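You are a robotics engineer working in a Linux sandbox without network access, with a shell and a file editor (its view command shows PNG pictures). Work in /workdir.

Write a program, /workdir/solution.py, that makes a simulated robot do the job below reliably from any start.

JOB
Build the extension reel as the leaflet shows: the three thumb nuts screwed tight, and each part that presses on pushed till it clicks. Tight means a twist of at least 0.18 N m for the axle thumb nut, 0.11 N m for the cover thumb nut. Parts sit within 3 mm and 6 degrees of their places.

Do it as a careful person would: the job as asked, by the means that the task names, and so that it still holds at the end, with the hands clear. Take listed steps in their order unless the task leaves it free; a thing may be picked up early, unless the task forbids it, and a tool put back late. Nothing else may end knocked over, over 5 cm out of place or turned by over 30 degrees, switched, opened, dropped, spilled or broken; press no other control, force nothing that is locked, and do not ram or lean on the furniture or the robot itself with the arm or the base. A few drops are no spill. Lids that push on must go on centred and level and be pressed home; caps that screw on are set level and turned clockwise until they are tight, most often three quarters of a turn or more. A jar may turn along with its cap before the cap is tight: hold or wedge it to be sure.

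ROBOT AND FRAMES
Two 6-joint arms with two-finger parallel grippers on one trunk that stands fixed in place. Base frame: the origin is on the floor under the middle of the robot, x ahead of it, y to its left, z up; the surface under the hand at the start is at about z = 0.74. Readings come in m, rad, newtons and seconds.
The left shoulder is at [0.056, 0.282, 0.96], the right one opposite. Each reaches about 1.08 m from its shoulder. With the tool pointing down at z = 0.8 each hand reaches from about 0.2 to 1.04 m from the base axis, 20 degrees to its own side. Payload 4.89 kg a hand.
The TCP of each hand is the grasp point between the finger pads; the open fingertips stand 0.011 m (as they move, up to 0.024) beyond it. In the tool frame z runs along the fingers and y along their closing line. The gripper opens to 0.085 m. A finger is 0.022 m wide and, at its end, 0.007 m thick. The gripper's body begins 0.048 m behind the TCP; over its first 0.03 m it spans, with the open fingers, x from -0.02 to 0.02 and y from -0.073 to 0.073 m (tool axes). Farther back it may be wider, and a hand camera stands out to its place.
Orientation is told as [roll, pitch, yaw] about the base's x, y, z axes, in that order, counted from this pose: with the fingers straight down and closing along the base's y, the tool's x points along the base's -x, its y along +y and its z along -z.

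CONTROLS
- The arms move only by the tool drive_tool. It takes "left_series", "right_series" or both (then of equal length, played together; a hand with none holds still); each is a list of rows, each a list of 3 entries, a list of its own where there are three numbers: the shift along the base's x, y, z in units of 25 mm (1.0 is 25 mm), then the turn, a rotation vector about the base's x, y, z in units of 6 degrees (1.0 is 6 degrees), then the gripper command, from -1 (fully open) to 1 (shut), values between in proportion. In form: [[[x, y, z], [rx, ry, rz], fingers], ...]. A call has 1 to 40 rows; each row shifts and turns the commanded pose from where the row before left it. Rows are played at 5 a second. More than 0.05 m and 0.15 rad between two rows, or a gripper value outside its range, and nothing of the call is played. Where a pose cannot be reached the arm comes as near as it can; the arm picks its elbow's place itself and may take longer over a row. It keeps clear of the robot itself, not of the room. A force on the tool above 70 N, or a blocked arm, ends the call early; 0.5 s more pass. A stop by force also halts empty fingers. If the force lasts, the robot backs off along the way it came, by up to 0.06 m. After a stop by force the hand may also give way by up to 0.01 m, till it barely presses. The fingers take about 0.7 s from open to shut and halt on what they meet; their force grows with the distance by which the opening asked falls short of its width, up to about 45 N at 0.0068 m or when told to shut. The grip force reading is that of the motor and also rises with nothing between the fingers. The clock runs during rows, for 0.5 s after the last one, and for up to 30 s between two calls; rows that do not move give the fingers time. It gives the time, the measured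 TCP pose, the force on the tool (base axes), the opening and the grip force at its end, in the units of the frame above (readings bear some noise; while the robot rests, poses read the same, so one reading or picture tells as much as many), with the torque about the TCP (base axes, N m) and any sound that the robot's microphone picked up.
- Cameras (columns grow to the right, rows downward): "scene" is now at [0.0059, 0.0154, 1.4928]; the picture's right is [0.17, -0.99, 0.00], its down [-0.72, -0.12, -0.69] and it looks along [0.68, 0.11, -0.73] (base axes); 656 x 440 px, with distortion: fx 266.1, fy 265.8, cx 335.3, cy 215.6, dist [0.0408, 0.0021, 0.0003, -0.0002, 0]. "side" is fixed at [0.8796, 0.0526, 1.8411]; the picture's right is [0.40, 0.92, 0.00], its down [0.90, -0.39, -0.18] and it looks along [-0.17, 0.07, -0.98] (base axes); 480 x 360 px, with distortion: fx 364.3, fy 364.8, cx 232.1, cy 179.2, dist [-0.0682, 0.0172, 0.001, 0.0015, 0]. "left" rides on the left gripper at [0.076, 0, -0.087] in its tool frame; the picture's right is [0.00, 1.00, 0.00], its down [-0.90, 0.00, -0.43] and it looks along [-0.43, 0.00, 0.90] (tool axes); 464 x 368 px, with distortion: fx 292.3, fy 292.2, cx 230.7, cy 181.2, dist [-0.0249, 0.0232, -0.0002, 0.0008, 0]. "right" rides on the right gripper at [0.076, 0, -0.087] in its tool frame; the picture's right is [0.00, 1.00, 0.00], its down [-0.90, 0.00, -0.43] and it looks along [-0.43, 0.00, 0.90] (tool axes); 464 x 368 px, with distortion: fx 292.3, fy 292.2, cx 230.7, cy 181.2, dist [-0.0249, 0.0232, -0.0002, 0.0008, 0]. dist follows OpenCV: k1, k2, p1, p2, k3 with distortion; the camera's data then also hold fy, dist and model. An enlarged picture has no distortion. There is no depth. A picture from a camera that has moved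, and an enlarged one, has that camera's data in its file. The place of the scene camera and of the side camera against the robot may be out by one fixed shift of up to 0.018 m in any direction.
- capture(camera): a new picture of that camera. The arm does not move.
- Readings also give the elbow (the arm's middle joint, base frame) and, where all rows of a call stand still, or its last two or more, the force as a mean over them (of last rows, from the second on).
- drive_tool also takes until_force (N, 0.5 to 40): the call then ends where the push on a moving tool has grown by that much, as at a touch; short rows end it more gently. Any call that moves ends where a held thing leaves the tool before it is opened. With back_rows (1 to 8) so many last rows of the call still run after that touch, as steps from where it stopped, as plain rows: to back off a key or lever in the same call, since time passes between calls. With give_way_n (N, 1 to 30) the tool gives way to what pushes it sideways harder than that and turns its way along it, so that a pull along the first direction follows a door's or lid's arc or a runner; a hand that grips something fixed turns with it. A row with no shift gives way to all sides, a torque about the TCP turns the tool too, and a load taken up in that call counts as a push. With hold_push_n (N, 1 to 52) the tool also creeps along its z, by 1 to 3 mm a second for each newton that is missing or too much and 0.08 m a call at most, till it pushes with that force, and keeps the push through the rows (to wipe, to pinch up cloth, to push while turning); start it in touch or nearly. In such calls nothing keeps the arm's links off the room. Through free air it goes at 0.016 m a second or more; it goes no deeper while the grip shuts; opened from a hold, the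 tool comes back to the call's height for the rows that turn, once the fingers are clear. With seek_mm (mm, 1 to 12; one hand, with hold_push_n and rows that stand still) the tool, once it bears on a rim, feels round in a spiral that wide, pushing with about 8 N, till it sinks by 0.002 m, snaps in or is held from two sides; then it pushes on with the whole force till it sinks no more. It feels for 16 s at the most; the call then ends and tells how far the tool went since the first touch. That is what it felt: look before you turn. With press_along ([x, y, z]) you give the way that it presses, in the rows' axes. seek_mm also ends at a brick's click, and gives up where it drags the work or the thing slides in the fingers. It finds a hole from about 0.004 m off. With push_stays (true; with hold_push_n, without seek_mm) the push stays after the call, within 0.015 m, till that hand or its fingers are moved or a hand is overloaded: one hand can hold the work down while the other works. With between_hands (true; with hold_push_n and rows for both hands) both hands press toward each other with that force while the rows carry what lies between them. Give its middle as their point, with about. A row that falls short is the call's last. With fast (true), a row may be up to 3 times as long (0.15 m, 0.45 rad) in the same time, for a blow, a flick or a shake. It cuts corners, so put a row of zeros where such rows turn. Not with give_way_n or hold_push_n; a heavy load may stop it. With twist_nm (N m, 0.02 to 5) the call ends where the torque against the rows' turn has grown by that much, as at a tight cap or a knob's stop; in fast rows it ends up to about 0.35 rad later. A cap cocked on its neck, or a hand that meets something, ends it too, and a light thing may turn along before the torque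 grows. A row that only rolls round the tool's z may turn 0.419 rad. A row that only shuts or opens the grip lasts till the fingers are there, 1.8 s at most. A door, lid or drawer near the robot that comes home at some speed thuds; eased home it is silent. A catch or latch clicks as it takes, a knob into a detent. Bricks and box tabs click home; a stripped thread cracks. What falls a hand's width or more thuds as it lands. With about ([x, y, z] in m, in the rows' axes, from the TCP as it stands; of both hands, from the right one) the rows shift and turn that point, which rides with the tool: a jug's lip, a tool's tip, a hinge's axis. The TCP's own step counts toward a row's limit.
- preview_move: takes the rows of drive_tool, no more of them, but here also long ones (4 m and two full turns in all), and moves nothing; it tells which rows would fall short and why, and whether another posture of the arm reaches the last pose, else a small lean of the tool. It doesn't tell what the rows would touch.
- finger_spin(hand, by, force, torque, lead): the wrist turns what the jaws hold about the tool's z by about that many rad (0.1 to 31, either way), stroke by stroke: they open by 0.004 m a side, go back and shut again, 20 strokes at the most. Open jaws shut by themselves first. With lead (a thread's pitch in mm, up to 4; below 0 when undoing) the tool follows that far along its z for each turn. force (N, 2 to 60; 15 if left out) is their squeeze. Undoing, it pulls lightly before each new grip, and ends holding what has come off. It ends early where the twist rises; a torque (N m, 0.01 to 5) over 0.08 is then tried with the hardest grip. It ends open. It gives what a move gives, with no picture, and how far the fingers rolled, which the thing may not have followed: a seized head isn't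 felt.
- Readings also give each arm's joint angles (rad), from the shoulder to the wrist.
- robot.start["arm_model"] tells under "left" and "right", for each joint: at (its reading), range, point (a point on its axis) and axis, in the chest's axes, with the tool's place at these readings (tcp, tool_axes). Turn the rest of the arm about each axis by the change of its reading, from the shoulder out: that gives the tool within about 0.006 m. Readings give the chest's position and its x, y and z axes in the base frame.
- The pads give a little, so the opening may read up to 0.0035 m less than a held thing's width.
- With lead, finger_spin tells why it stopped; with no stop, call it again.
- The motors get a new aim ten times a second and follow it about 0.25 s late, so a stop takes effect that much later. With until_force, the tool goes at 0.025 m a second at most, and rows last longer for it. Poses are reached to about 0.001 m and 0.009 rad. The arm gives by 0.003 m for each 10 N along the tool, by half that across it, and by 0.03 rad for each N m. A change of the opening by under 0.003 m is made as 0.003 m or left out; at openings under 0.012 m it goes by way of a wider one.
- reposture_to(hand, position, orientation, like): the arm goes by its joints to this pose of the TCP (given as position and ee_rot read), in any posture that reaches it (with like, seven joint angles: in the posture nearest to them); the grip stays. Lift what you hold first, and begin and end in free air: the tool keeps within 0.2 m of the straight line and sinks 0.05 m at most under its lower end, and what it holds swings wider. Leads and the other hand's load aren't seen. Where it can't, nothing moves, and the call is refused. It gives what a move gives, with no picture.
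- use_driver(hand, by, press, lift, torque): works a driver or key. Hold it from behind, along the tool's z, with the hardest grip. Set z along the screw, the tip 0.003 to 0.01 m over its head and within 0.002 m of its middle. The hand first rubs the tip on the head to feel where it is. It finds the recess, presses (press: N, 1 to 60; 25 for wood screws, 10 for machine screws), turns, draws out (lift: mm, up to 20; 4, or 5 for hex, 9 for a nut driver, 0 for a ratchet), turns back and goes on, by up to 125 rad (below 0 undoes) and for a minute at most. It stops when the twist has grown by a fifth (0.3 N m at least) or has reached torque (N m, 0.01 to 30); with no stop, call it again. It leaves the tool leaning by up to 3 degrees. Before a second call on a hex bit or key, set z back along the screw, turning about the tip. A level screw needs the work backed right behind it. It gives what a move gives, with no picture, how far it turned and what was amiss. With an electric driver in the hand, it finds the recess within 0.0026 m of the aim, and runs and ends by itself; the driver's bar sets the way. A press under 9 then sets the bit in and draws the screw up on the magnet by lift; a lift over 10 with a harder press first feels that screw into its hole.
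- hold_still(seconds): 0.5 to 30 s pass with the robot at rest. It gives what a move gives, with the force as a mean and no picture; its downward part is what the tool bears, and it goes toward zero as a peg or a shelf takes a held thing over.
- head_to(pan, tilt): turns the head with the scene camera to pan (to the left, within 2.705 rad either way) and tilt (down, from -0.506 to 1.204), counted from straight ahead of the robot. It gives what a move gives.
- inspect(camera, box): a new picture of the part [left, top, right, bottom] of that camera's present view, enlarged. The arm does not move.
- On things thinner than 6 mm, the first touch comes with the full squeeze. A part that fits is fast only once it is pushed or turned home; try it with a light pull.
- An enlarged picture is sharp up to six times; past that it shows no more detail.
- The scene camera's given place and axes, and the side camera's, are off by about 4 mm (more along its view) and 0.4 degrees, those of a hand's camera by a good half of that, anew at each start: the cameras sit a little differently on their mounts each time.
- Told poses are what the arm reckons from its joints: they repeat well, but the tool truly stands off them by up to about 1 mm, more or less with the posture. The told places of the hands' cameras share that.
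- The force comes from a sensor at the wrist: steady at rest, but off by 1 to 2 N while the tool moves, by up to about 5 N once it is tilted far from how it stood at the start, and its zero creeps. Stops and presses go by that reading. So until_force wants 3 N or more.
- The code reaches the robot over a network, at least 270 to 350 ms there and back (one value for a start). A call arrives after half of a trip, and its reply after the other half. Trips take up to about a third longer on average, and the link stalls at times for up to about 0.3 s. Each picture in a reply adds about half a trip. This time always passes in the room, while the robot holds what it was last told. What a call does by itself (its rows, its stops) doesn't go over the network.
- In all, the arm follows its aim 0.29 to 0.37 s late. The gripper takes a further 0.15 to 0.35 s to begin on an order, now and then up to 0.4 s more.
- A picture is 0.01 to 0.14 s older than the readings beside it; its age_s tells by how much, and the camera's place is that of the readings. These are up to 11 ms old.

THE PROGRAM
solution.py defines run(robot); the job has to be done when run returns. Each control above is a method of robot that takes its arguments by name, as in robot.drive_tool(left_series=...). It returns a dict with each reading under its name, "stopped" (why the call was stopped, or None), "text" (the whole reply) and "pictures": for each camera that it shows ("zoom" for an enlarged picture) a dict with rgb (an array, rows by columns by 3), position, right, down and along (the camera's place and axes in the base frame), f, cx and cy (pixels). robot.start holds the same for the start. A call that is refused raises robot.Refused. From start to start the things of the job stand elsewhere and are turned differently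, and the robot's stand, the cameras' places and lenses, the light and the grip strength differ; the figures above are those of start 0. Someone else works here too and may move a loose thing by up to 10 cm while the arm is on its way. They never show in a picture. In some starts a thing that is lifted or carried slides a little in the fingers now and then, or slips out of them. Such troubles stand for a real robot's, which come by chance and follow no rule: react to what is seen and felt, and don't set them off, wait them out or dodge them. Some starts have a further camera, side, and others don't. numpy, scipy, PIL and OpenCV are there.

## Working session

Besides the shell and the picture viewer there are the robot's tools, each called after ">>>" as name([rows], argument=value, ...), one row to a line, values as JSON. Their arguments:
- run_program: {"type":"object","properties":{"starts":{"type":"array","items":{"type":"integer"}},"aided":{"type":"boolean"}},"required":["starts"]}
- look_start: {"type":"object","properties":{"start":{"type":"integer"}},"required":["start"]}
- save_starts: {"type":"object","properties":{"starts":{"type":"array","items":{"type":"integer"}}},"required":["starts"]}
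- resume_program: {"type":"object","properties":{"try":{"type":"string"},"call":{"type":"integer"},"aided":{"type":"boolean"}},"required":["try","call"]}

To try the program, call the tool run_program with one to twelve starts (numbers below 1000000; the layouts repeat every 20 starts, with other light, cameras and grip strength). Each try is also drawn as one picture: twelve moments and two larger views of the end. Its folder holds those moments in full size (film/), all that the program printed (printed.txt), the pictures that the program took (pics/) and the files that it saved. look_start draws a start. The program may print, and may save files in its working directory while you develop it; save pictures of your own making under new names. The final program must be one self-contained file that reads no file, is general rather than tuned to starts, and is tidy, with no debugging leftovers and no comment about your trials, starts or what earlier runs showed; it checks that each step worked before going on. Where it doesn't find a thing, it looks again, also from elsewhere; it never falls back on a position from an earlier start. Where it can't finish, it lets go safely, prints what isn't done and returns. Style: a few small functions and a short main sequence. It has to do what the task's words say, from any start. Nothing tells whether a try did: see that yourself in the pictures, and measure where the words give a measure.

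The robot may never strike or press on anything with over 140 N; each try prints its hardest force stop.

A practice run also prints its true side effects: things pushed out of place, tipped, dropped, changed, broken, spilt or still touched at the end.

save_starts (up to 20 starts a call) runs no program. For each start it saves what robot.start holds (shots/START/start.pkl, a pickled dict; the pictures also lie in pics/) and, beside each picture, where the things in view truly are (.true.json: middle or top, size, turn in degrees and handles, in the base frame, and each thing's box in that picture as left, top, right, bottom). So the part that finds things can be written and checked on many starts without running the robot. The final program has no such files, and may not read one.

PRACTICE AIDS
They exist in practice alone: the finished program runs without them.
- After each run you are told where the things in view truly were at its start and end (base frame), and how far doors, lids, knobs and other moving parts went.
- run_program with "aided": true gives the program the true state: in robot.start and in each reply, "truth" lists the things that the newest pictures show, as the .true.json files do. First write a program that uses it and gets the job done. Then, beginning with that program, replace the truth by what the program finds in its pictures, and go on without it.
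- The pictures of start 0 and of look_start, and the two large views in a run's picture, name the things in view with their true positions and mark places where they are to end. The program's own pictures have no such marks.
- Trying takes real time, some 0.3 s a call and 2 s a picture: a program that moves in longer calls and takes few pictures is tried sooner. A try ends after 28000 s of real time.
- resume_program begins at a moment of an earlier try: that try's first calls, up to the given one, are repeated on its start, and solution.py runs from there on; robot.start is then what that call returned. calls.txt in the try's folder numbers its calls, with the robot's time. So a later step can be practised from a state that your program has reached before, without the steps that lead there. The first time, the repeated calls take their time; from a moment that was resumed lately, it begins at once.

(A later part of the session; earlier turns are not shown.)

```bash
cd /workdir/dev && cat -n p1_geom.py p2_kin.py p6_arm.py
```

```text
     1	"""Builds the extension reel: finds each part by its edges, stands it up if it lies, and fits it."""
     2	import contextlib
     3	import functools
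     4	import itertools
     5	from dataclasses import dataclass
     6	
     7	import cv2
     8	import numpy as np
     9	from scipy.ndimage import gaussian_filter
    10	from scipy.spatial import ConvexHull
    11	
    12	MM = 1e-3
    13	X, Y, Z = np.eye(3)
    14	DOWN = np.diag([-1.0, 1.0, -1.0])
    15	
    16	
    17	# ---------------------------------------------------------------- poses
    18	
    19	def unit(v):
    20	    return np.asarray(v, float) / (np.linalg.norm(v) + 1e-12)
    21	
    22	
    23	def turn(vector):
    24	    return cv2.Rodrigues(np.asarray(vector, float))[0]
    25	
    26	
    27	def turn_vector(rotation):
    28	    return cv2.Rodrigues(np.ascontiguousarray(rotation))[0].ravel()
    29	
    30	
    31	def turn_onto(a, b):
    32	    """The least rotation that takes direction a to direction b."""
    33	    axis = np.cross(a, b)
    34	    if np.linalg.norm(axis) < 1e-9:
    35	        return np.eye(3) if np.dot(a, b) > 0 else turn(np.pi * unit(np.cross(a, [0.6, 0.7, 0.4])))
    36	    return turn(unit(axis) * np.arctan2(np.linalg.norm(axis), np.dot(a, b)))
    37	
    38	
    39	def pose(place=(0, 0, 0), rotation=np.eye(3)):
    40	    result = np.eye(4)
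    41	    result[:3, :3], result[:3, 3] = rotation, place
    42	    return result
    43	
    44	
    45	def inverse(p):
    46	    return pose(-p[:3, :3].T @ p[:3, 3], p[:3, :3].T)
    47	
    48	
    49	def moved(p, points):
    50	    return np.asarray(points) @ p[:3, :3].T + p[:3, 3]
    51	
    52	
    53	def shifted(p, by):
    54	    return pose(p[:3, 3] + by, p[:3, :3])
    55	
    56	
    57	def nudged(p, step):
    58	    """Pose p after a shift (first three numbers) and a turn about its own origin (last three)."""
    59	    return pose(p[:3, 3] + step[:3], turn(step[3:6]) @ p[:3, :3])
    60	
    61	
    62	def difference(a, b):
    63	    """The step that nudges pose b into pose a."""
    64	    return np.r_[a[:3, 3] - b[:3, 3], turn_vector(a[:3, :3] @ b[:3, :3].T)]
    65	
    66	
    67	def tilt_of(p):
    68	    return np.degrees(np.arccos(np.clip(p[2, 2], -1, 1)))
    69	
    70	
    71	def yaw_of(p):
    72	    return np.arctan2(p[1, 0] - p[0, 1], p[0, 0] + p[1, 1])
    73	
    74	
    75	def levelled(p):
    76	    return pose(p[:3, 3], turn(Z * yaw_of(p)))
    77	
    78	
    79	# ---------------------------------------------------------------- shapes (given in mm)
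    80	
    81	def ring(radius, z, at=(0, 0)):
    82	    angles = np.linspace(0, 2 * np.pi, 96 if radius > 25 else 48 if radius > 5 else 24, endpoint=False)
    83	    radius *= 1 + (np.pi / len(angles)) ** 2 / 3
    84	    return np.c_[at[0] + radius * np.cos(angles), at[1] + radius * np.sin(angles), np.full(len(angles), z)] * MM
    85	
    86	
    87	def lathe(*profile, at=(0, 0)):
    88	    return np.vstack([ring(radius, z, at) for radius, z in profile])
    89	
    90	
    91	def rounded(radius, z, fillet):
    92	    """The profile of a top edge at (radius, z) that is rounded off."""
    93	    return [(radius - fillet * (1 - np.cos(a)), z - fillet * (1 - np.sin(a))) for a in np.linspace(0, np.pi / 2, 5)]
    94	
    95	
    96	def oblong(length, width, z, at=(0, 0)):
    97	    return np.array([(at[0] + a * length / 2, at[1] + b * width / 2, z)
    98	                     for a, b in ((1, 1), (-1, 1), (-1, -1), (1, -1))]) * MM
    99	
   100	
   101	def block(length, width, foot, top, at=(0, 0), fillet=0.0, chamfer=0.0):
   102	    corners = np.array(list(itertools.product((-1, 1), repeat=3)))
   103	    ball = [unit(v) for v in itertools.product((0, 1, 2), repeat=3) if 2 in v]
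   104	    cuts = [fillet * (1 - v) for v in ball] if fillet else chamfer * (1 - np.eye(3)) if chamfer else [0]
   105	    half = np.array([length, width, top - foot]) / 2
   106	    return (np.vstack([corners * (half - cut) for cut in cuts]) + [*at, (foot + top) / 2]) * MM
   107	
   108	
   109	def tube(inner, outer, foot, top):
   110	    """A round wall, as convex pieces."""
   111	    walls = np.stack([ring(radius, z) for radius in (inner, outer) for z in (foot, top)])
   112	    return [walls[:, np.arange(k, k + 7, 3) % 96].reshape(-1, 3) for k in range(0, 96, 6)]
   113	
   114	
   115	def creases(length, width, height, inset):
   116	    """The twelve edges of a block: the ends of each, and the outward directions of its two faces."""
   117	    half = np.array([length, width, height]) / 2 - inset
   118	    return [(((a * i + b * k + np.outer((1, -1), c)) * half + Z * height / 2) * MM, np.array([a * i, b * k]))
   119	            for a, b, c in ((X, Y, Z), (Y, Z, X), (Z, X, Y)) for i in (1, -1) for k in (1, -1)]
   120	
   121	
   122	def on_side(line, x):
   123	    """A flat line set upright on the face at x."""
   124	    return np.c_[np.full(len(line), x * MM), line[:, 0] * np.sign(x), line[:, 1]]
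   125	
   126	
   127	def on_foot(line):
   128	    return line[::-1]
   129	
   130	
   131	def faces_of(points):
   132	    planes = ConvexHull(points).equations
   133	    return planes[np.unique(np.round(planes, 4), axis=0, return_index=True)[1]]
   134	
   135	
   136	def crosses(faces, eye, points, slack=0.15 * MM):
   137	    """Whether the line of sight from the eye to each point passes through a convex solid."""
   138	    start = faces[:, :3] @ eye + faces[:, 3] + slack
   139	    slope = (points - eye) @ faces[:, :3].T + 1e-12
   140	    hit = -start / slope
   141	    enter = np.where(slope < 0, hit, 0).max(1)
   142	    leave = np.where(slope > 0, hit, 1).min(1)
   143	    return enter < leave
   144	
   145	
   146	class Shape:
   147	    """Convex solids whose outlines show, closed lines (holes, rims) that show from their open side,
   148	    further convex bulk that only takes up room, and creases of the first solid."""
   149	
   150	    def __init__(self, solids=(), lines=(), bulk=(), folds=()):
   151	        self.solids, self.lines, self.body, self.folds = list(solids), list(lines), [*solids, *bulk], folds
   152	        self.faces = [faces_of(solid) for solid in self.body]
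   153	        self.points = np.vstack([*solids, *lines])
   154	        self.middle, self.tint = (self.points.min(0) + self.points.max(0)) / 2, None
   155	        self.radius = np.linalg.norm(self.points - self.middle, axis=1).max()
   156	
   157	    def edges(self, eye, spacing):
   158	        """Points on the edges that show from the eye (own frame), and the edges' directions there."""
   159	        sight = turn_onto(unit(self.middle - eye), Z)
   160	        found = []
   161	        for index, solid in enumerate(self.solids):
   162	            seen = (solid - eye) @ sight.T
   163	            outline = solid[cv2.convexHull((seen[:, :2] / seen[:, 2:]).astype(np.float32), returnPoints=False).ravel()]
   164	            found.append((*along(outline, spacing), index))
   165	        for line in self.lines:
   166	            if np.cross(line[1] - line[0], line[2] - line[1]) @ (eye - line[0]) > 0:
   167	                found.append((*along(line, spacing), -1))
   168	        found += [(*along(ends, 2 * spacing), 0) for ends, sides in self.folds if (sides @ unit(eye - ends[0]) > 0.2).all()]
   169	        points, ways = (np.vstack([f[k] for f in found] + [np.zeros((0, 3))]) for k in (0, 1))
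   170	        owner = np.concatenate([np.full(len(f[0]), f[2]) for f in found] + [[]])
   171	        shows = np.ones(len(points), bool)
   172	        for index, faces in enumerate(self.faces):
   173	            other = shows & (owner != index)
   174	            shows[other] = ~crosses(faces, eye, points[other])
   175	        return points[shows], ways[shows]
   176	
   177	
   178	def along(loop, spacing):
   179	    steps = np.roll(loop, -1, axis=0) - loop
   180	    lengths = np.linalg.norm(steps, axis=1) + 1e-12
   181	    ends = np.cumsum(lengths)
   182	    count = max(4, int(ends[-1] / spacing))
   183	    at = (np.arange(count) + 0.5) * ends[-1] / count
   184	    index = np.searchsorted(ends, at)
   185	    ways = steps[index] / lengths[index, None]
   186	    return loop[index] + ways * (at - ends[index] + lengths[index])[:, None], ways
   187	
   188	
   189	# ---------------------------------------------------------------- the arms' geometry
   190	
   191	PAN_AXIS = np.array([0.06, 0.42, 0.96])
   192	UPPER_ARM, FOREARM, SIDESTEP, WRIST, HAND = 0.425, 0.392, 0.134, 0.100, 0.242
   193	JOINT_LOW = np.array([-1.3, -0.9, 0.30, -0.9, 0.30, -2.95])
   194	JOINT_HIGH = np.array([1.6, 1.6, 2.65, 4.0, 2.84, 2.95])
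   195	CAMERA = pose([0.0757, 0, -0.0863], turn(Y * -0.4451) @ turn(Z * np.pi / 2))
   196	MIRROR = {"left": np.eye(4), "right": np.diag([1.0, -1.0, 1.0, 1.0])}
   197	
   198	
   199	def posture(side, hands):
   200	    """For a stack of hand poses: joint angles (NaN where out of reach), and points along the arm."""
   201	    hands = MIRROR[side] @ np.reshape(hands, (-1, 4, 4)) @ MIRROR[side]
   202	    fingers = hands[:, :3, 2]
   203	    knuckle = hands[:, :3, 3] - HAND * fingers - PAN_AXIS
   204	    with np.errstate(invalid="ignore"):
   205	        pan = -np.arctan2(knuckle[:, 1], knuckle[:, 0]) - np.arcsin(SIDESTEP / np.hypot(*knuckle[:, :2].T))
   206	        ahead, aside = np.c_[np.cos(pan), -np.sin(pan), 0 * pan], np.c_[np.sin(pan), np.cos(pan), 0 * pan]
   207	        link = np.cross(fingers, aside)
   208	        link /= np.linalg.norm(link, axis=1)[:, None]
   209	        wrist = knuckle - WRIST * link
   210	        out, up = (wrist * ahead).sum(1), wrist[:, 2]
   211	        elbow = np.arccos((out ** 2 + up ** 2 - UPPER_ARM ** 2 - FOREARM ** 2) / (2 * UPPER_ARM * FOREARM))
   212	    lift = np.arctan2(out, up) - np.arctan2(FOREARM * np.sin(elbow), UPPER_ARM + FOREARM * np.cos(elbow))
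   213	    pitch = lift + elbow - np.arctan2(-link[:, 2], (link * ahead).sum(1))
   214	    lean = np.arccos(-(fingers * aside).sum(1))
   215	    roll = np.arctan2(-(hands[:, :3, 1] * link).sum(1), -(hands[:, :3, 0] * link).sum(1))
   216	    angles = np.c_[pan, lift, elbow, pitch, lean, roll]
   217	    angles[~((angles > JOINT_LOW) & (angles < JOINT_HIGH)).all(1)] = np.nan
   218	    bend = UPPER_ARM * (np.sin(lift)[:, None] * ahead + np.cos(lift)[:, None] * Z)
   219	    motor = wrist + SIDESTEP * aside
   220	    bones = np.stack([bend, (bend + motor) / 2, motor, wrist, knuckle, knuckle + 0.07 * fingers], axis=1)
   221	    return angles, (bones + PAN_AXIS) * MIRROR[side].diagonal()[:3]
   222	
   223	
   224	def hand_rotation(side, angles):
   225	    pan, lift, elbow, pitch, lean, roll = angles
   226	    rotation = turn(-Z * pan) @ turn(Y * (lift + elbow - pitch)) @ turn(X * (lean - np.pi / 2)) @ turn(Z * roll) @ DOWN
   227	    return MIRROR[side][:3, :3] @ rotation @ MIRROR[side][:3, :3]
   228	
   229	
   230	
   231	# ---------------------------------------------------------------- one arm
   232	
   233	OPEN = 0.085
   234	REST = np.zeros(6)
   235	DETOUR = np.array([2 * MM, 2 * MM, 3 * MM, 0.02, 0.02, 0.02])
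   236	
   237	
   238	class Trouble(Exception):
   239	    """A step did not work out."""
   240	
   241	
   242	class Hopeless(Exception):
   243	    """A step is not worth another attempt."""
   244	
   245	
   246	@functools.cache
   247	def hull_points(name):
   248	    points = shape_of(name).points
   249	    outer, faces = skin(points, 8 * MM), faces_of(points)
   250	    return np.vstack([points[::2], outer[(outer @ faces[:, :3].T + faces[:, 3]).max(1) < 3 * MM]])
   251	
   252	
   253	class Arm:
   254	    def __init__(self, robot, side):
   255	        self.robot, self.side, self.reading = robot, side, robot.start
   256	        self.opening = OPEN
   257	        self.mount = np.eye(4)      # how the camera sits against where it is told to be
   258	        self.skew = np.zeros(6)     # from the told TCP to the one that goes with the told camera
   259	        self.grey = np.zeros(3)     # the tint that the board has for its camera
   260	        self.load = None            # the name of the part in the fingers
   261	        self.held = np.eye(4)       # and its pose in the tool frame
   262	        self.clicked = False        # whether a click was heard since this was last cleared
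   263	        self.goal = np.eye(4)       # where it last set out for
   264	        self.shunned = []           # the goals that led to a mishap
   265	        self.home = pose([0.45, 0.5, 1.05] if side == "left" else [0.42, -0.33, 1.05], DOWN)
   266	        picture = robot.start["pictures"][side]
   267	        self.lens = picture["f"], np.array([picture["cx"], picture["cy"]]), np.array(picture["rgb"].shape[1::-1])
   268	
   269	    def read(self, name):
   270	        return np.array(self.reading[f"{self.side}_{name}"])
   271	
   272	    @property
   273	    def hand(self):
   274	        roll, pitch, yaw = self.read("ee_rot")
   275	        return nudged(pose(self.read("position"), turn(Z * yaw) @ turn(Y * pitch) @ turn(X * roll) @ DOWN), self.skew)
   276	
   277	    @property
   278	    def width(self):
   279	        return float(self.read("grip_width"))
   280	
   281	    def play(self, steps, **options):
   282	        """Plays steps (shift and turn in the base frame); returns why they were stopped, if they were."""
   283	        grip = float(np.clip(1 - 2 * self.opening / OPEN, -1, 1))
   284	        rows = [[(step[:3] / 0.025).tolist(), (step[3:] / np.radians(6)).tolist(), grip] for step in steps]
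   285	        for first in range(0, len(rows), 40):
   286	            self.reading = self.robot.drive_tool(**{f"{self.side}_series": rows[first:first + 40]}, **options)
   287	            self.clicked |= any(sound in str(self.reading.get("heard")) for sound in ("snap", "click"))
   288	            if self.reading["stopped"]:
   289	                break
   290	        return self.reading["stopped"]
   291	
   292	    def way(self, start, goal, stride):
   293	        """Poses on the straight line from start to goal, turning as the joints would."""
   294	        first, last = posture(self.side, [start, goal])[0]
   295	        swing = np.linalg.norm(difference(goal, start)[3:])
   296	        by_joints = not np.isnan(first + last).any() and np.abs(last - first).max() > 0.3
   297	        if by_joints:
   298	            swing = max(np.linalg.norm(turn_vector(hand_rotation(self.side, first + (last - first) * (t + 0.1))
   299	                                                   @ hand_rotation(self.side, first + (last - first) * t).T))
   300	                        for t in (0, 0.3, 0.6, 0.9)) * 10
   301	        count = int(max(np.linalg.norm(goal[:3, 3] - start[:3, 3]) / stride, swing / 0.135)) + 1
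   302	        poses = [nudged(start, difference(goal, start) * k / count) for k in range(1, count)]
   303	        for k, p in enumerate(poses if by_joints else (), 1):
   304	            p[:3, :3] = hand_rotation(self.side, first + (last - first) * k / count)
   305	        return [*poses, goal]
   306	
   307	    def move(self, *goals):
   308	        """Goes straight through the goals."""
   309	        poses = [self.hand]
   310	        for goal in goals:
   311	            poses += [*self.way(poses[-1], goal, 0.03 if self.load else 0.045), goal]
   312	        stopped = self.play([difference(b, a) for a, b in zip(poses, poses[1:])])
   313	        if stopped:
   314	            raise Trouble(f"the {self.side} arm was {stopped}")
   315	
   316	    def shift(self, by, stride=0.015, **options):
   317	        """Shifts the hand without turning it; tells whether it was stopped."""
   318	        count = int(np.linalg.norm(by) / stride) + 1
   319	        return bool(self.play([np.r_[by / count, 0, 0, 0]] * count, **options))
   320	
   321	    def feel(self, by, force, stride=3 * MM):
   322	        """Shifts the hand slowly; tells whether it met something on the way."""
   323	        return self.shift(by, stride, until_force=force)
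   324	
   325	    def push(self, force, rows=6, **options):
   326	        """Presses straight down with a force."""
   327	        return self.play([REST] * rows, hold_push_n=force, press_along=[0, 0, -1], **options)
   328	
   329	    def settle(self, goal):
   330	        """Takes out what is left of the way to the goal, by a detour since the joints do not follow tiny steps."""
   331	        for _ in range(3):
   332	            error = difference(goal, self.hand)
   333	            if np.linalg.norm(error[:2]) < 0.45 * MM and np.abs(error[3:]).max() < 0.0055:
   334	                return
   335	            self.move(nudged(goal, DETOUR), goal)
   336	
   337	    def room(self, terrain, hands):
   338	        """The clearance that gripper and load have in passing through these poses."""
   339	        hands = np.reshape(hands, (-1, 4, 4))
   340	        gaps = terrain.clearance(self.side, hands, max(self.width, self.opening), 4)
   341	        return np.minimum(gaps, terrain.gap(hands, moved(self.held, hull_points(self.load)), 4)) if self.load else gaps
   342	
   343	    def route(self, terrain, start, goal):
   344	        """Stops on a way that passes well over all things and is tight only right above its ends; empty if there is none."""
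   345	        ends = np.array([start, goal])
   346	        tight = self.room(terrain, ends) - 4 * MM
   347	        for lift, pull in sorted(itertools.product((0, 0.03, 0.06, 0.1, 0.16), (0, 0.04, 0.1, 0.2)), key=sum):
   348	            level = max(start[2, 3], goal[2, 3]) + lift
   349	            stops = [shifted(p, [-pull, 0, level - p[2, 3]]) for p in ends] if lift or pull else []
   350	            poses = np.array([p for a, b in zip([start, *stops], [*stops, goal]) for p in self.way(a, b, 5 * MM)])
   351	            apart = poses[:, None] - ends
   352	            aside = np.linalg.norm(apart[..., :2, 3], axis=2) + 0.07 * np.linalg.norm(apart[..., :3, :3], axis=(2, 3))
   353	            needed = np.where(aside < 3 * MM, tight, tight.clip(-0.02) + 1.5 * aside).min(1)
   354	            if (self.room(terrain, poses) >= np.minimum(needed, 0.025 if self.load else 0.017)).all():
   355	                return [*stops, goal]
   356	        return []
   357	
   358	    def travel(self, terrain, goal):
   359	        """Goes to the goal, if need be by way of an easy pose."""
   360	        self.goal = goal
   361	        if stops := self.route(terrain, self.hand, goal):
   362	            return self.move(*stops)
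   363	        for easy in (pose([0.6, 0.2 * MIRROR[self.side][1, 1], 1.0], DOWN), self.home):
   364	            if (first := self.route(terrain, self.hand, easy)) and (second := self.route(terrain, easy, goal)):
   365	                note('DETOUR') # DEV
   366	                return self.move(*first, *second)
   367	        raise Trouble(f"the {self.side} arm found no free way")
   368	
   369	    def fingers(self, opening):
   370	        self.opening = float(np.clip(opening, 0, OPEN))
   371	        self.play([REST])
   372	
   373	    def look(self, target, radius):
   374	        """A picture of what lies within the radius of the target."""
   375	        f, centre, size = self.lens
   376	        seen = moved(inverse(self.hand @ CAMERA @ self.mount), target)
   377	        half = np.minimum(max(f * radius / seen[2], size[1] / 12) * size / size[1], size / 2)
   378	        middle = np.clip(seen[:2] / seen[2] * f + centre, half, size - half)
   379	        box = np.round(np.r_[middle - half, middle + half]).astype(int).tolist()
   380	        view = View(self.robot.inspect(camera=self.side, box=box)["pictures"]["zoom"], self.mount, self.grey)
   381	        self.skew = self.skew + difference(view.told @ inverse(CAMERA), self.hand)
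   382	        view.screens = view.fingers = [faces_of(moved(self.hand, box)) for box in gripper_boxes(self.width)[:6]]
   383	        return view
   384	
   385	    def vantages(self, terrain, target, aim):
   386	        """Free hand poses that have the target at the aim (tool frame), what each costs, and their lines of sight."""
   387	        away = unit((target - MIRROR[self.side][:3, :3] @ PAN_AXIS) * [1, 1, 0])
   388	        leans = [np.cross(away, Z) * angle for angle in (0, 0.15, 0.3, 0.5, 0.7, -0.25)] + [0.3 * away, -0.3 * away]
   389	        rotations = [turn(lean) @ turn(Z * yaw) @ DOWN for lean in leans for yaw in np.radians(np.arange(0, 360, 22.5))]
   390	        options = np.array([pose(target - rotation @ aim * far, rotation) for far in (1, 1.6) for rotation in rotations])
   391	        options = options[(self.room(terrain, options) > 0.018) & np.isfinite(posture(self.side, options + pose(5 * MM * away) - pose())[0][:, 0])]
   392	        if not len(options):
   393	            raise Trouble(f"the {self.side} arm cannot look at {np.round(target, 2)}")
   394	        eyes = (options @ CAMERA)[:, :3, 3]
   395	        costs = 2 * ~terrain.in_sight(eyes, target) + 0.04 * posture(self.side, options)[0][:, 5] ** 2
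   396	        costs += 8 * np.linalg.norm(options[:, :3, 3] - target, axis=1)
   397	        return options, costs, (eyes - target) / np.linalg.norm(eyes - target, axis=1)[:, None]
   398	
   399	    def survey(self, terrain, sights, height, facing=np.zeros(3)):
   400	        """Pictures of each sight (a point and a radius) from two sides, if possible from near the line of facing."""
   401	        self.opening = OPEN
   402	        options, costs, rays = self.vantages(terrain, np.mean([point for point, _ in sights], axis=0), height * Z)
   403	        fingers = options[:, :3, 2]
   404	        costs += 1.5 * np.linalg.norm(fingers + Z, axis=1) - 2 * np.abs(rays @ facing).clip(0, 0.45)
   405	        totals = costs + costs[:, None] + np.linalg.norm(fingers - fingers[:, None], axis=2)
   406	        totals -= 5 * np.linalg.norm(rays - rays[:, None], axis=2).clip(0, 0.95)
   407	        pair, views = options[list(np.unravel_index(totals.argmin(), totals.shape))], []
   408	        rolls = posture(self.side, [self.hand, *pair])[0][:, 5]
   409	        for vantage in pair[np.argsort(np.abs(rolls[1:] - rolls[0]))]:
   410	            self.travel(terrain, vantage)
   411	            views += [self.look(point, radius) for point, radius in sights]
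   412	        return views
   413	
   414	    def look_down(self, terrain, target):
   415	        """A wide, steep picture from high above the target."""
   416	        self.opening = OPEN
   417	        options, costs, rays = self.vantages(terrain, target, np.array([-0.046, 0, 0.274]))
   418	        costs += 0.2 * np.abs(posture(self.side, options)[0][:, 5]) - 2.5 * rays[:, 2]
   419	        self.travel(terrain, options[costs.argmin()])
   420	        return self.look(target, 1.0)
```

```bash
cd /workdir/dev && cat -n p7_plan.py p8_bench.py
```

```text
     1	
     2	
     3	# ---------------------------------------------------------------- choosing a grip
     4	
     5	SLACK = 8 * MM
     6	LEANS = np.radians(np.arange(-168.75, 181, 11.25))
     7	
     8	
     9	@dataclass
    10	class Move:
    11	    """A part's way from where it is to a target, in one grip of one arm."""
    12	    cost: float
    13	    arm: Arm
    14	    width: float
    15	    grip: np.ndarray      # the hand in the part's frame
    16	    start: np.ndarray     # the part's pose before
    17	    target: np.ndarray    # and after
    18	
    19	
    20	def grips_across(face, leans, floor):
    21	    """Hand poses whose pads close along y on a face (corners in mm), by where their tips are, and how poor a hold each is."""
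    22	    (left, low), (right, high) = np.array(face) * MM
    23	    points = np.mgrid[left:right:9j, :1, low:high:16j].reshape(3, -1).T
    24	    tips = np.mgrid[-13.5:14:1.5, :1, max(floor, face[0][1] - 14):face[1][1] + 11:1.5].reshape(3, -1).T * MM
    25	    plenty = max(1, (high - low) * max(right - left, 12 * MM) / (200 * MM ** 2))
    26	    hands, costs = [], []
    27	    for lean in leans:
    28	        axes = turn(Y * lean) @ DOWN
    29	        across, _, ahead = np.moveaxis((points - tips[:, None]) @ axes, -1, 0)
    30	        borne = (np.abs(across) < 10 * MM) & (ahead < -MM) & (ahead > -0.036)
    31	        hold = (borne.mean(1) * plenty).clip(0, 1) ** (0.5 if right > left else 1)
    32	        off_middle = np.abs((across * borne).sum(1) / borne.sum(1).clip(1)) + 0.5 * np.abs(tips[:, 0])
    33	        good = (hold > 0.35) & (off_middle < 12 * MM) & (tips[:, 2] - 11 * MM * abs(np.sin(lean)) > (floor - 0.1) * MM)
    34	        hands += [pose(tip, axes) for tip in tips[good]]
    35	        costs += list((3 * (1 - hold) + 80 * off_middle + 10 * (-ahead.min(1)))[good])
    36	    return np.array(hands), np.array(costs)
    37	
    38	
    39	@functools.cache
    40	def grips_on(name):
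    41	    """For each way of closing on a part's sides: the width, hand poses in the part's frame, and their costs."""
    42	    part, ways = PARTS[name], []
    43	    for quarter in range(max(1, 4 // part.alike)):
    44	        breadth, width = np.roll(part.widths, quarter)
    45	        half = np.clip(breadth / 2 - 2, 0, 9)
    46	        if width:
    47	            hands, costs = grips_across(((-half, part.zone[0]), (half, part.zone[1])),
    48	                                        [0] if part.tint == ORANGE else LEANS, part.floor)
    49	            ways.append((width * MM, pose(rotation=turn(Z * quarter * np.pi / 2)) @ hands @ pose(-Z * fingertip(width * MM)), costs))
    50	    return ways
    51	
    52	
    53	@functools.cache
    54	def end_grips_on(name):
    55	    """The same for closing on a part's foot and top."""
    56	    part, height = PARTS[name], shape_of(name).points[:, 2].max()
    57	    foot, aside = (15 * MM, 24 * MM) if name == HANDLE else (0, 0)
    58	    half = min(filter(None, part.widths)) / 2 - 2
    59	    hands, costs = grips_across(((-half, -half), (half, half)), [0] if part.alike == ROUND else LEANS, -99)
    60	    hands = pose([0, aside, (height + foot) / 2], turn(X * np.pi / 2)) @ hands
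    61	    if name == HANDLE:
    62	        finger = skin(block(22, 0, -38, 0), 3 * MM) @ hands[:, :3, :3].transpose(0, 2, 1) + hands[:, None, :3, 3]
    63	        clear = (np.abs(np.abs(finger[..., :2]) - [0, 45 * MM]).max(2) > 8 * MM).all(1)
    64	        hands, costs = hands[clear], costs[clear]
    65	    return [(height - foot, hands @ pose(-Z * fingertip(height - foot), turn(Z * roll)), costs + 1) for roll in (0, np.pi)]
    66	
    67	
    68	def turned_alike(name, p):
    69	    """The poses of a part that do not differ from p; of a round part that leans, one has its y level."""
    70	    count = PARTS[name].alike
    71	    first = np.arctan2(p[2, 1], p[2, 0]) if count == ROUND and tilt_of(p) % 172 > 8 else 0
    72	    return np.array([p @ pose(rotation=turn(Z * (first + 2 * np.pi * k / count))) for k in range(count)])
    73	
    74	
    75	def hand_costs(arm, terrain, hands, width, give=0.0, steepness=1.0):
    76	    """How awkward each of these hand poses is; infinite where the fingers would need more than give of room."""
    77	    shape, hands = hands.shape[:-2], hands.reshape(-1, 4, 4)
    78	    tilt = np.arccos((-hands[:, 2, 2]).clip(-1, 1))
    79	    pads = np.vstack(gripper_boxes(width)[:2] + gripper_boxes(width + SLACK)[:2])
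    80	    gaps = np.full(len(hands), -1.0)
    81	    some = (tilt < 1.25) & (np.abs(hands[:, 2, 1]) < 0.6)
    82	    gaps[some] = terrain.gap(hands[some], pads, 1)
    83	    some = gaps > 1.5 * MM - give
    84	    gaps[some] = np.minimum(gaps[some], terrain.clearance(arm.side, hands[some], width + SLACK))
    85	    some = gaps > 1.5 * MM - give
    86	    raised = hands[some] + pose(0.05 * Z) - pose()
    87	    angles, room = posture(arm.side, raised)[0], gaps[some] / MM
    88	    costs = np.full(len(hands), np.inf)
    89	    costs[some] = (steepness * (tilt[some] / 0.8) ** 2 + 6 * hands[some, 2, 1] ** 2
    90	                   + 0.15 * (4 - room).clip(0) + 0.3 * (1.5 - room).clip(0)
    91	                   + 0.05 * angles[:, 5] ** 2 + 3 * (0.6 - angles[:, 2]).clip(0) + 2 * (np.abs(angles[:, 4] - 1.57) - 0.9).clip(0))
    92	    for goal in arm.shunned:
    93	        costs += 2 * np.exp(-(((hands - goal)[:, :3] / [0.8, 0.8, 0.8, 0.12]) ** 2).sum((1, 2)))
    94	    return np.nan_to_num(costs, nan=np.inf, posinf=np.inf).reshape(shape)
    95	
    96	
    97	def target_costs(arm, terrain, name, targets, grips, width, seating):
    98	    """What it costs to bring the part to each target in each grip."""
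    99	    part, hands = PARTS[name], targets @ grips[:, None]
   100	    if not seating:
   101	        return hand_costs(arm, terrain, hands, width, max(0, 1.5 - part.floor) * MM, 0.7)
   102	    costs = hand_costs(arm, terrain, hands, width, (part.entry - 3) * MM, 8)
   103	    costs[grips[:, 2, 2] > -0.8] = np.inf
   104	    if part.finish == "screw":
   105	        costs[(grips[:, 2, 2] > -0.999) | (np.abs(grips[:, 0, 3]) > 0.1 * MM)] = np.inf
   106	    return costs
   107	
   108	
   109	def best_move(arms, terrain, name, p, targets, seating, ways):
   110	    """The least awkward way to take the part from pose p to one of the targets, or None."""
   111	    starts, moves = turned_alike(name, p), []
   112	    for arm, (width, grips, costs) in itertools.product(arms, ways):
   113	        picking = hand_costs(arm, terrain, starts @ grips[:, None], width) + costs[:, None]
   114	        usable = np.isfinite(picking).any(1)
   115	        grips, picking = grips[usable], picking[usable]
   116	        if usable.any():
   117	            placing = target_costs(arm, terrain, name, targets, grips, width, seating)
   118	            totals = picking.min(1) + placing.min(1)
   119	            k = totals.argmin()
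   120	            moves.append(Move(totals[k], arm, width, grips[k], starts[picking[k].argmin()], targets[placing[k].argmin()]))
   121	    return min((move for move in moves if np.isfinite(move.cost)), key=lambda move: move.cost, default=None)
   122	
   123	
   124	# ---------------------------------------------------------------- finding things
   125	
   126	class Bench:
   127	    """The two arms, and where things were last seen."""
   128	
   129	    def __init__(self, robot):
   130	        self.robot = robot
   131	        self.arms = [Arm(robot, "left"), Arm(robot, "right")]
   132	        self.places = {}            # the poses of all things whose place is known
   133	        self.hints = {}             # where parts were last seen or held before they were missed
   134	        self.fitted = ["shell"]     # what is part of the reel by now
   135	        self.fast = set()           # and has clicked, or has been screwed on
   136	        self.active = None
   137	
   138	    def terrain(self, without=None):
   139	        places = {name: p for name, p in self.places.items() if name != without}
   140	        return Terrain(places, self.places["board"][2, 3] - BOARD_THICKNESS)
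   141	
   142	    def use(self, arm):
   143	        """Gives the work place to this arm (or to none), the other one going home."""
   144	        if self.active not in (None, arm):
   145	            self.active.opening = OPEN
   146	            self.active.travel(self.terrain(), self.active.home)
   147	        self.active = arm
   148	
   149	    def arm_for(self, point):
   150	        return self.arms[int(point[1] < self.places["board"][1, 3])]
   151	
   152	    def screen(self, views, name, p):
   153	        """Tells the views what stands between them and a part at pose p."""
   154	        probes = moved(p, shape_of(name).points[::3])
   155	        solids = [faces @ inverse(other) for key, other in self.places.items()
   156	                  if key not in (name, "board", "leaflet") for faces in shape_of(key).faces]
   157	        for view in views:
   158	            view.screens = view.fingers + [faces for faces in solids if crosses(faces, view.camera[:3, 3], probes).any()]
   159	
   160	    def find_shell(self):
   161	        """Finds the shell and its board roughly, from the head."""
   162	        station = Shape([], [oblong(300, 800, 0, (5, 0)), ring(92.8, 52.8), ring(88.6, 52.8)])
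   163	        height, width = self.robot.start["pictures"]["scene"]["rgb"].shape[:2]
   164	        for pan in (0.0, 0.3, -0.3):
   165	            self.robot.head_to(pan=pan, tilt=0.8)
   166	            box = [width // 5, height // 7, width * 4 // 5, height * 3 // 4]
   167	            views = [View(self.robot.inspect(camera="scene", box=box)["pictures"]["zoom"])]
   168	            tries = [guess(SHAPES["shell"], [np.eye(3)], np.array([x, y, 0.78]), views, 0.04, 0)
   169	                     for x, y in itertools.product(np.arange(0.5, 1, 0.08), np.arange(-0.4, 0.41, 0.08))]
   170	            fits = [refine(station, p, views, freedom((10, 10, 0.1), (0.1, 0.1, 2)), (15, 8)) for p in tries]
   171	            shell = max(fits, key=lambda p: support(station, p, views)[1])
   172	            note('scene', shell[:3, 3], support(station, shell, views)) # DEV
   173	            if support(station, shell, views)[0] > 0.45:
   174	                self.places = {"shell": shell, "board": shell, "leaflet": shell @ pose([0.17, 0.03, -BOARD_THICKNESS])}
   175	                return
   176	        raise Trouble("the reel's shell is not to be seen")
   177	
   178	    def calibrate(self, arm):
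   179	        """Finds how the hand's camera sits, from looks at the shell from far and near and a touch on its axle."""
   180	        self.use(arm)
   181	        shape, shell, views = SHAPES["shell"], self.places["shell"], []
   182	        for height, radius, snap in ((0.19, 0.04, 25 * MM), (0.11, 0.025, 3 * MM), (0.05, 0.02, 2 * MM)):
   183	            axle = moved(shell, 0.7 * AXLE_TOP)
   184	            views += arm.survey(self.terrain(), [(axle, radius), (axle, 0.15)], height)
   185	            for view in views:
   186	                view.camera = view.told @ arm.mount
   187	            shell = refine(shape, shell, views[::2], freedom((20, 20, 1), 0.02), (2, 1.2, 0.7), snap, calibrate=True)
   188	            arm.mount = inverse(views[0].told) @ views[0].camera
   189	            note('cal', shell[:3, 3] * 1e3, support(shape, shell, views[::2]), difference(arm.mount, np.eye(4)) * 1e3) # DEV
   190	            if support(shape, shell, views[::2])[0] < 0.5:
   191	                raise Trouble("the axle is not to be seen")
   192	        shell = self.touch_axle(arm, shell)
   193	        for view in views:
   194	            view.camera = view.told @ arm.mount
   195	        shell = refine(shape, shell, views, freedom((5, 5, 0.02), (0.02, 0.02, 2)), (2, 1.4, 1, 0.7, 0.5, 0.3, 0.3), calibrate=True)
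   196	        arm.mount = inverse(views[0].told) @ views[0].camera
   197	        note('calibrated', arm.side, shell[:3, 3] * 1e3, np.degrees(yaw_of(shell)), support(shape, shell, views), difference(arm.mount, np.eye(4)) * 1e3) # DEV
   198	        self.places["shell"] = self.places["board"] = shell
   199	
   200	    def touch_axle(self, arm, shell):
   201	        """The shell's pose at the height at which a fingertip feels its axle."""
   202	        arm.opening = 0.0
   203	        stances = [pose(moved(shell, AXLE_TOP) + fingertip(0) * Z, turn(Z * yaw) @ DOWN) @ pose(3.5 * MM * Y) for yaw in (0, 1, -1)]
   204	        stance = next((p for p in stances if np.isfinite(posture(arm.side, shifted(p, 0.03 * Z))[0]).all()), None)
   205	        if stance is not None:
   206	            arm.travel(self.terrain(), shifted(stance, 0.03 * Z))
   207	            arm.shift(-0.022 * Z)
   208	            if arm.feel(-0.016 * Z, 3, 1.2 * MM):
   209	                note('touch', (arm.hand[2, 3] - stance[2, 3]) * 1e3, arm.read('contact_force')) # DEV
   210	                shell = shifted(shell, (arm.hand[2, 3] - stance[2, 3]) * Z)
   211	            arm.shift(0.04 * Z)
   212	        return shell
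   213	
   214	    def overview(self, arm, offset=0.0):
   215	        """Wide pictures of the arm's half of the table."""
   216	        self.use(arm)
   217	        terrain, side = self.terrain(), MIRROR[arm.side][1, 1]
   218	        views = [arm.look_down(terrain, moved(self.places["board"], [x + offset, (y - 2 * abs(offset)) * side, 0]))
   219	                 for x, y in ((-0.1, 0.16), (0.1, 0.16), (0.1, 0.44), (-0.1, 0.44))]
   220	        board = moved(self.places["board"], np.mgrid[-0.14:0.14:0.01, -0.39:0.39:0.01, :1].reshape(3, -1).T)
   221	        board = board[terrain.height(board, 5) < board[:, 2] + MM]
   222	        tints = np.vstack([view.tints(view.project(board[view.shows(board)])) for view in views])
   223	        arm.grey += np.median(tints[np.abs(tints[:, 1]) < 0.2], axis=0)
   224	        return views
   225	
   226	    def find_room(self, views):
   227	        """Finds the edges of the board, and the leaflet."""
   228	        level, reaches = freedom((10, 10, 0.02), (0.02, 0.02, 2)), (10, 5, 3, 2)
   229	        self.places["board"] = refine(SHAPES["board"], self.places["board"], views, level, reaches)
   230	        shape, leaflet = SHAPES["leaflet"], self.places["leaflet"]
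   231	        for across in (0.08, 0.015):
   232	            yaws = [turn(Z * yaw) for yaw in np.radians(np.arange(-6, 7, 1.5))]
   233	            leaflet = guess(shape, yaws, moved(leaflet, shape.middle), views, across, 0)
   234	        leaflet = refine(shape, leaflet, views, level, reaches)
   235	        if support(shape, leaflet, views)[0] > 0.5:
   236	            self.places["leaflet"] = leaflet
   237	
   238	    def identify(self, spot, names):
   239	        """Looks closely at a spot and notes which of these parts lies there, if any."""
   240	        arm, terrain, radius = self.arm_for(spot), self.terrain(), max(shape_of(name).radius for name in names)
   241	        self.use(arm)
   242	        low, high = (min(terrain.height(spot, round(reach / CELL)), terrain.table + 0.095) for reach in (0, 0.6 * radius))
   243	        spot, found = np.r_[spot[:2], (low + high) / 2], []
   244	        views = arm.survey(terrain, [(spot + min(radius / 2, 0.02) * Z, max(1.4 * radius + 0.01, 0.04))], 0.07 + 0.7 * radius)
   245	        for name in names:
   246	            shape = shape_of(name)
   247	            middle = spot + min(shape.radius / 2, 0.02) * Z
   248	            self.screen(views, name, pose(middle - shape.middle))
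   249	            p = recognise(name, views, middle, 0.01 + 0.4 * shape.radius, 0.012 + (high - low) / 2)
   250	            self.screen(views, name, p)
   251	            (share, score), middle = support(shape, p, views), moved(p, shape.middle)
   252	            note('identify', name, spot, 'tilt', tilt_of(p), (share, score), has_colour(name, p, views), (middle[2] - terrain.height(middle)) * 1e3) # DEV
   253	            if share > 0.48 and has_colour(name, p, views) and middle[2] > terrain.height(middle) - 0.03:
   254	                found.append((score, name, p))
   255	                if share > 0.72:
   256	                    break
   257	        if found:
   258	            _, name, p = max(found, key=lambda entry: entry[0])
   259	            self.places[name] = p
   260	            snap(views[0], [(shape_of(name), self.places[name])], name) # DEV
   261	
   262	    def find_parts(self, views, names=PARTS):
   263	        """Looks for those of these parts whose places are not known, the big and clear ones first."""
   264	        chart = Chart(self.places, self.terrain(), views)
   265	        for name in sorted(names, key=lambda name: (PARTS[name].tint == GREY, -shape_of(name).radius)):
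   266	            hint = self.hints.get(name)
   267	            spots = itertools.chain(itertools.islice(chart.spots(name, self.places, hint), 5), [hint])
   268	            while name not in self.places and (spot := next(spots, None)) is not None:
   269	                others = [other for other in kin_of(name) if other not in self.fitted and shape_of(other) is not shape_of(name)]
   270	                self.identify(spot, [name, *[other for other in others if other not in self.places or len(names) == 1]])
   271	
   272	    def take_stock(self, offset):
   273	        """Finds all loose parts anew."""
   274	        views = [view for arm in sorted(self.arms, key=lambda arm: arm is not self.active) for view in self.overview(arm, offset)]
   275	        for name in set(PARTS) - set(self.fitted):
   276	            self.forget(name)
   277	        self.find_parts(views)
   278	
   279	    def search(self, name):
   280	        """Looks for a part where it was missed, then all over, and again from elsewhere."""
   281	        if name in self.hints:
   282	            self.find_parts(self.overview(self.arm_for(self.hints[name])), [name])
   283	        for offset in (0.05, -0.05):
   284	            if name not in self.places:
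   285	                self.find_reel(self.active)
   286	                self.take_stock(offset)
   287	        if name not in self.places:
   288	            raise Hopeless(f"the {name} is not to be found")
   289	
   290	    def measure(self, arm, name):
   291	        """Takes a close look at a loose part where it was last seen."""
   292	        self.use(arm)
   293	        shape, p = shape_of(name), self.places[name]
   294	        middle = moved(p, shape.middle)
   295	        views = arm.survey(self.terrain(), [(middle, shape.radius + 0.012)], 0.045 + 0.8 * shape.radius, p[:3, 0] * (name == GUIDE))
   296	        self.screen(views, name, p)
   297	        p = pin_down(name, refine(shape, p, views, freedom(3, 3), (1.5,), 4 * MM), views)
   298	        if support(shape, p, views)[0] < 0.65:
   299	            p = max(p, recognise(name, views, middle, 0.012 + 0.2 * shape.radius), key=lambda p: support(shape, p, views)[1])
   300	        note('measure', name, arm.side, difference(p, self.places[name])[:3] * 1e3, 'tilt', tilt_of(p), support(shape, p, views)) # DEV
   301	        snap(views[0], [(shape, p)], name) # DEV
   302	        if support(shape, p, views)[0] < 0.44 or not has_colour(name, p, views, 2):
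   303	            self.forget(name)
   304	            raise Trouble(f"the {name} is not where it was")
   305	        self.places[name] = p
   306	
   307	    def measure_fitted(self, name):
   308	        """Takes a close look at a fitted part and at what it sits on."""
   309	        shape, base = shape_of(name), PARTS[name].base
   310	        for _ in range(2):
   311	            middle = moved(self.places[name], shape.middle)
   312	            sights = [(middle, shape.radius + 0.012), (middle, max(0.07, shape.radius))]
   313	            views = self.active.survey(self.terrain(), sights, 0.045 + 0.8 * shape.radius)
   314	            if self.follow(self.rotor() if base == "reel drum" else base, views):
   315	                break
   316	            self.find_reel(self.active)
   317	        views, p = views[::2], self.places[name]
   318	        self.screen(views, name, p)
   319	        tries = [refine(shape, p, views, freedom((1.5, 1.5, 3), 3), snap=jump) for jump in (0, 4 * MM)]
   320	        p = max(tries, key=lambda p: support(shape, p, views)[1])
   321	        note('fitted', name, difference(p, self.places[name])[:3] * 1e3, 'tilt', tilt_of(p), support(shape, p, views), has_colour(name, p, views, 2.5)) # DEV
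   322	        snap(views[0], [(shape, p)], name) # DEV
   323	        if support(shape, p, views)[0] > 0.38 and has_colour(name, p, views, 2.5):
   324	            self.places[name] = p
   325	        elif name not in self.fast:
   326	            self.forget(name)
   327	            raise Trouble(f"the {name} is not in its place")
   328	
   329	    def forget(self, name):
   330	        if name in self.places:
   331	            self.hints[name] = moved(self.places.pop(name), shape_of(name).middle)
   332	        self.fitted = [other for other in self.fitted if other != name]
   333	
   334	    def seat(self, name):
   335	        return self.places[PARTS[name].base] @ pose(np.array(PARTS[name].seat) * MM)
   336	
   337	    def carry_along(self, name, p):
   338	        """Notes that a fitted part is at pose p; the others shift with it, and those fixed to it turn too."""
   339	        change, axle = p @ inverse(self.places[name]), self.places["shell"][:3, 3]
   340	        shift = pose(moved(change, axle) - axle)
   341	        for other in self.fitted:
   342	            self.places[other] = (change if turns_freely(other) == turns_freely(name) else shift) @ self.places[other]
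   343	
   344	    def follow(self, name, views):
   345	        """Notes how the reel has shifted, by a fitted part that the pictures show; tells whether they do."""
   346	        shape, p, level = shape_of(name), self.places[name], freedom((3, 3, 1), (0.01, 0.01, 1.5))
   347	        self.screen(views, name, p)
   348	        p = refine(shape, refine(shape, p, views, level, (1.5,), 3 * MM), views, level)
   349	        note('follow', name, difference(p, self.places[name])[:3] * 1e3, np.degrees(difference(p, self.places[name])[5]), support(shape, p, views)) # DEV
   350	        snap(views[0], [(shape, p)], name) # DEV
   351	        if support(shape, p, views)[0] > 0.5:
   352	            self.carry_along(name, p)
   353	        return support(shape, p, views)[0] > 0.5
   354	
   355	    def rotor(self):
   356	        """The part that shows how the drum is turned."""
   357	        return next((name for name in ("drum cover", "reel drum") if name in self.fitted), None)
   358	
   359	    def find_again(self, name, shape, views, across, yaws):
   360	        """Finds a fitted part that may have shifted so far and turned by one of these angles (degrees)."""
   361	        p = self.places[name]
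   362	        for across, yaws in ((across, yaws), (min(across, 0.012), np.arange(-8, 9))):
   363	            p = guess(shape, [turn(Z * yaw) @ p[:3, :3] for yaw in np.radians(yaws)], moved(p, shape.middle), views, across, 0)
   364	        p = refine(shape, p, views, freedom((3, 3, 1), (0.01, 0.01, 2)))
   365	        note('find_again', name, difference(p, self.places[name])[:3] * 1e3, np.degrees(difference(p, self.places[name])[5]), support(shape, p, views)) # DEV
   366	        snap(views[0], [(shape, p)], name) # DEV
   367	        if support(shape, p, views)[0] < 0.4:
   368	            raise Trouble(f"the {name} is not to be seen")
   369	        self.carry_along(name, p)
   370	
   371	    def find_reel(self, arm):
   372	        """Finds from above how the shell stands, and how the drum is turned in it."""
   373	        self.use(arm)
   374	        views = arm.survey(self.terrain(), [(moved(self.places["shell"], [0.02, 0, 0.03]), 1.0)], 0.19)
   375	        self.find_again("shell", SHAPES["closed shell" if self.rotor() == "drum cover" else "shell"], views, 0.12, np.arange(-40, 41, 4))
   376	        if name := self.rotor():
   377	            views = arm.survey(self.terrain(), [(moved(self.places["shell"], AXLE_TOP), 0.075)], 0.11)
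   378	            self.screen(views, name, self.places[name])
   379	            self.find_again(name, shape_of(name), views, 0.006, np.arange(-180, 180, 2) / PARTS[name].alike)
   380	
   381	    def measure_seat(self, arm, name):
   382	        """Takes a close look at where a part is to go."""
   383	        self.use(arm)
   384	        part = PARTS[name]
   385	        marks = {"carrying handle": [(0, 45), (0, -45)], "drum cover": STUDS}.get(name, [(0, 0)])
   386	        for _ in range(2):
   387	            sights = [(moved(self.seat(name), np.array([*mark, part.entry]) * MM), 0.035 if part.alike == 1 else 0.022) for mark in marks]
   388	            if self.follow(part.base, arm.survey(self.terrain(), sights, 0.02 + 0.035 * len(marks))):
   389	                return
   390	            self.find_reel(arm)
   391	        raise Trouble(f"the place for the {name} is not to be seen")
```

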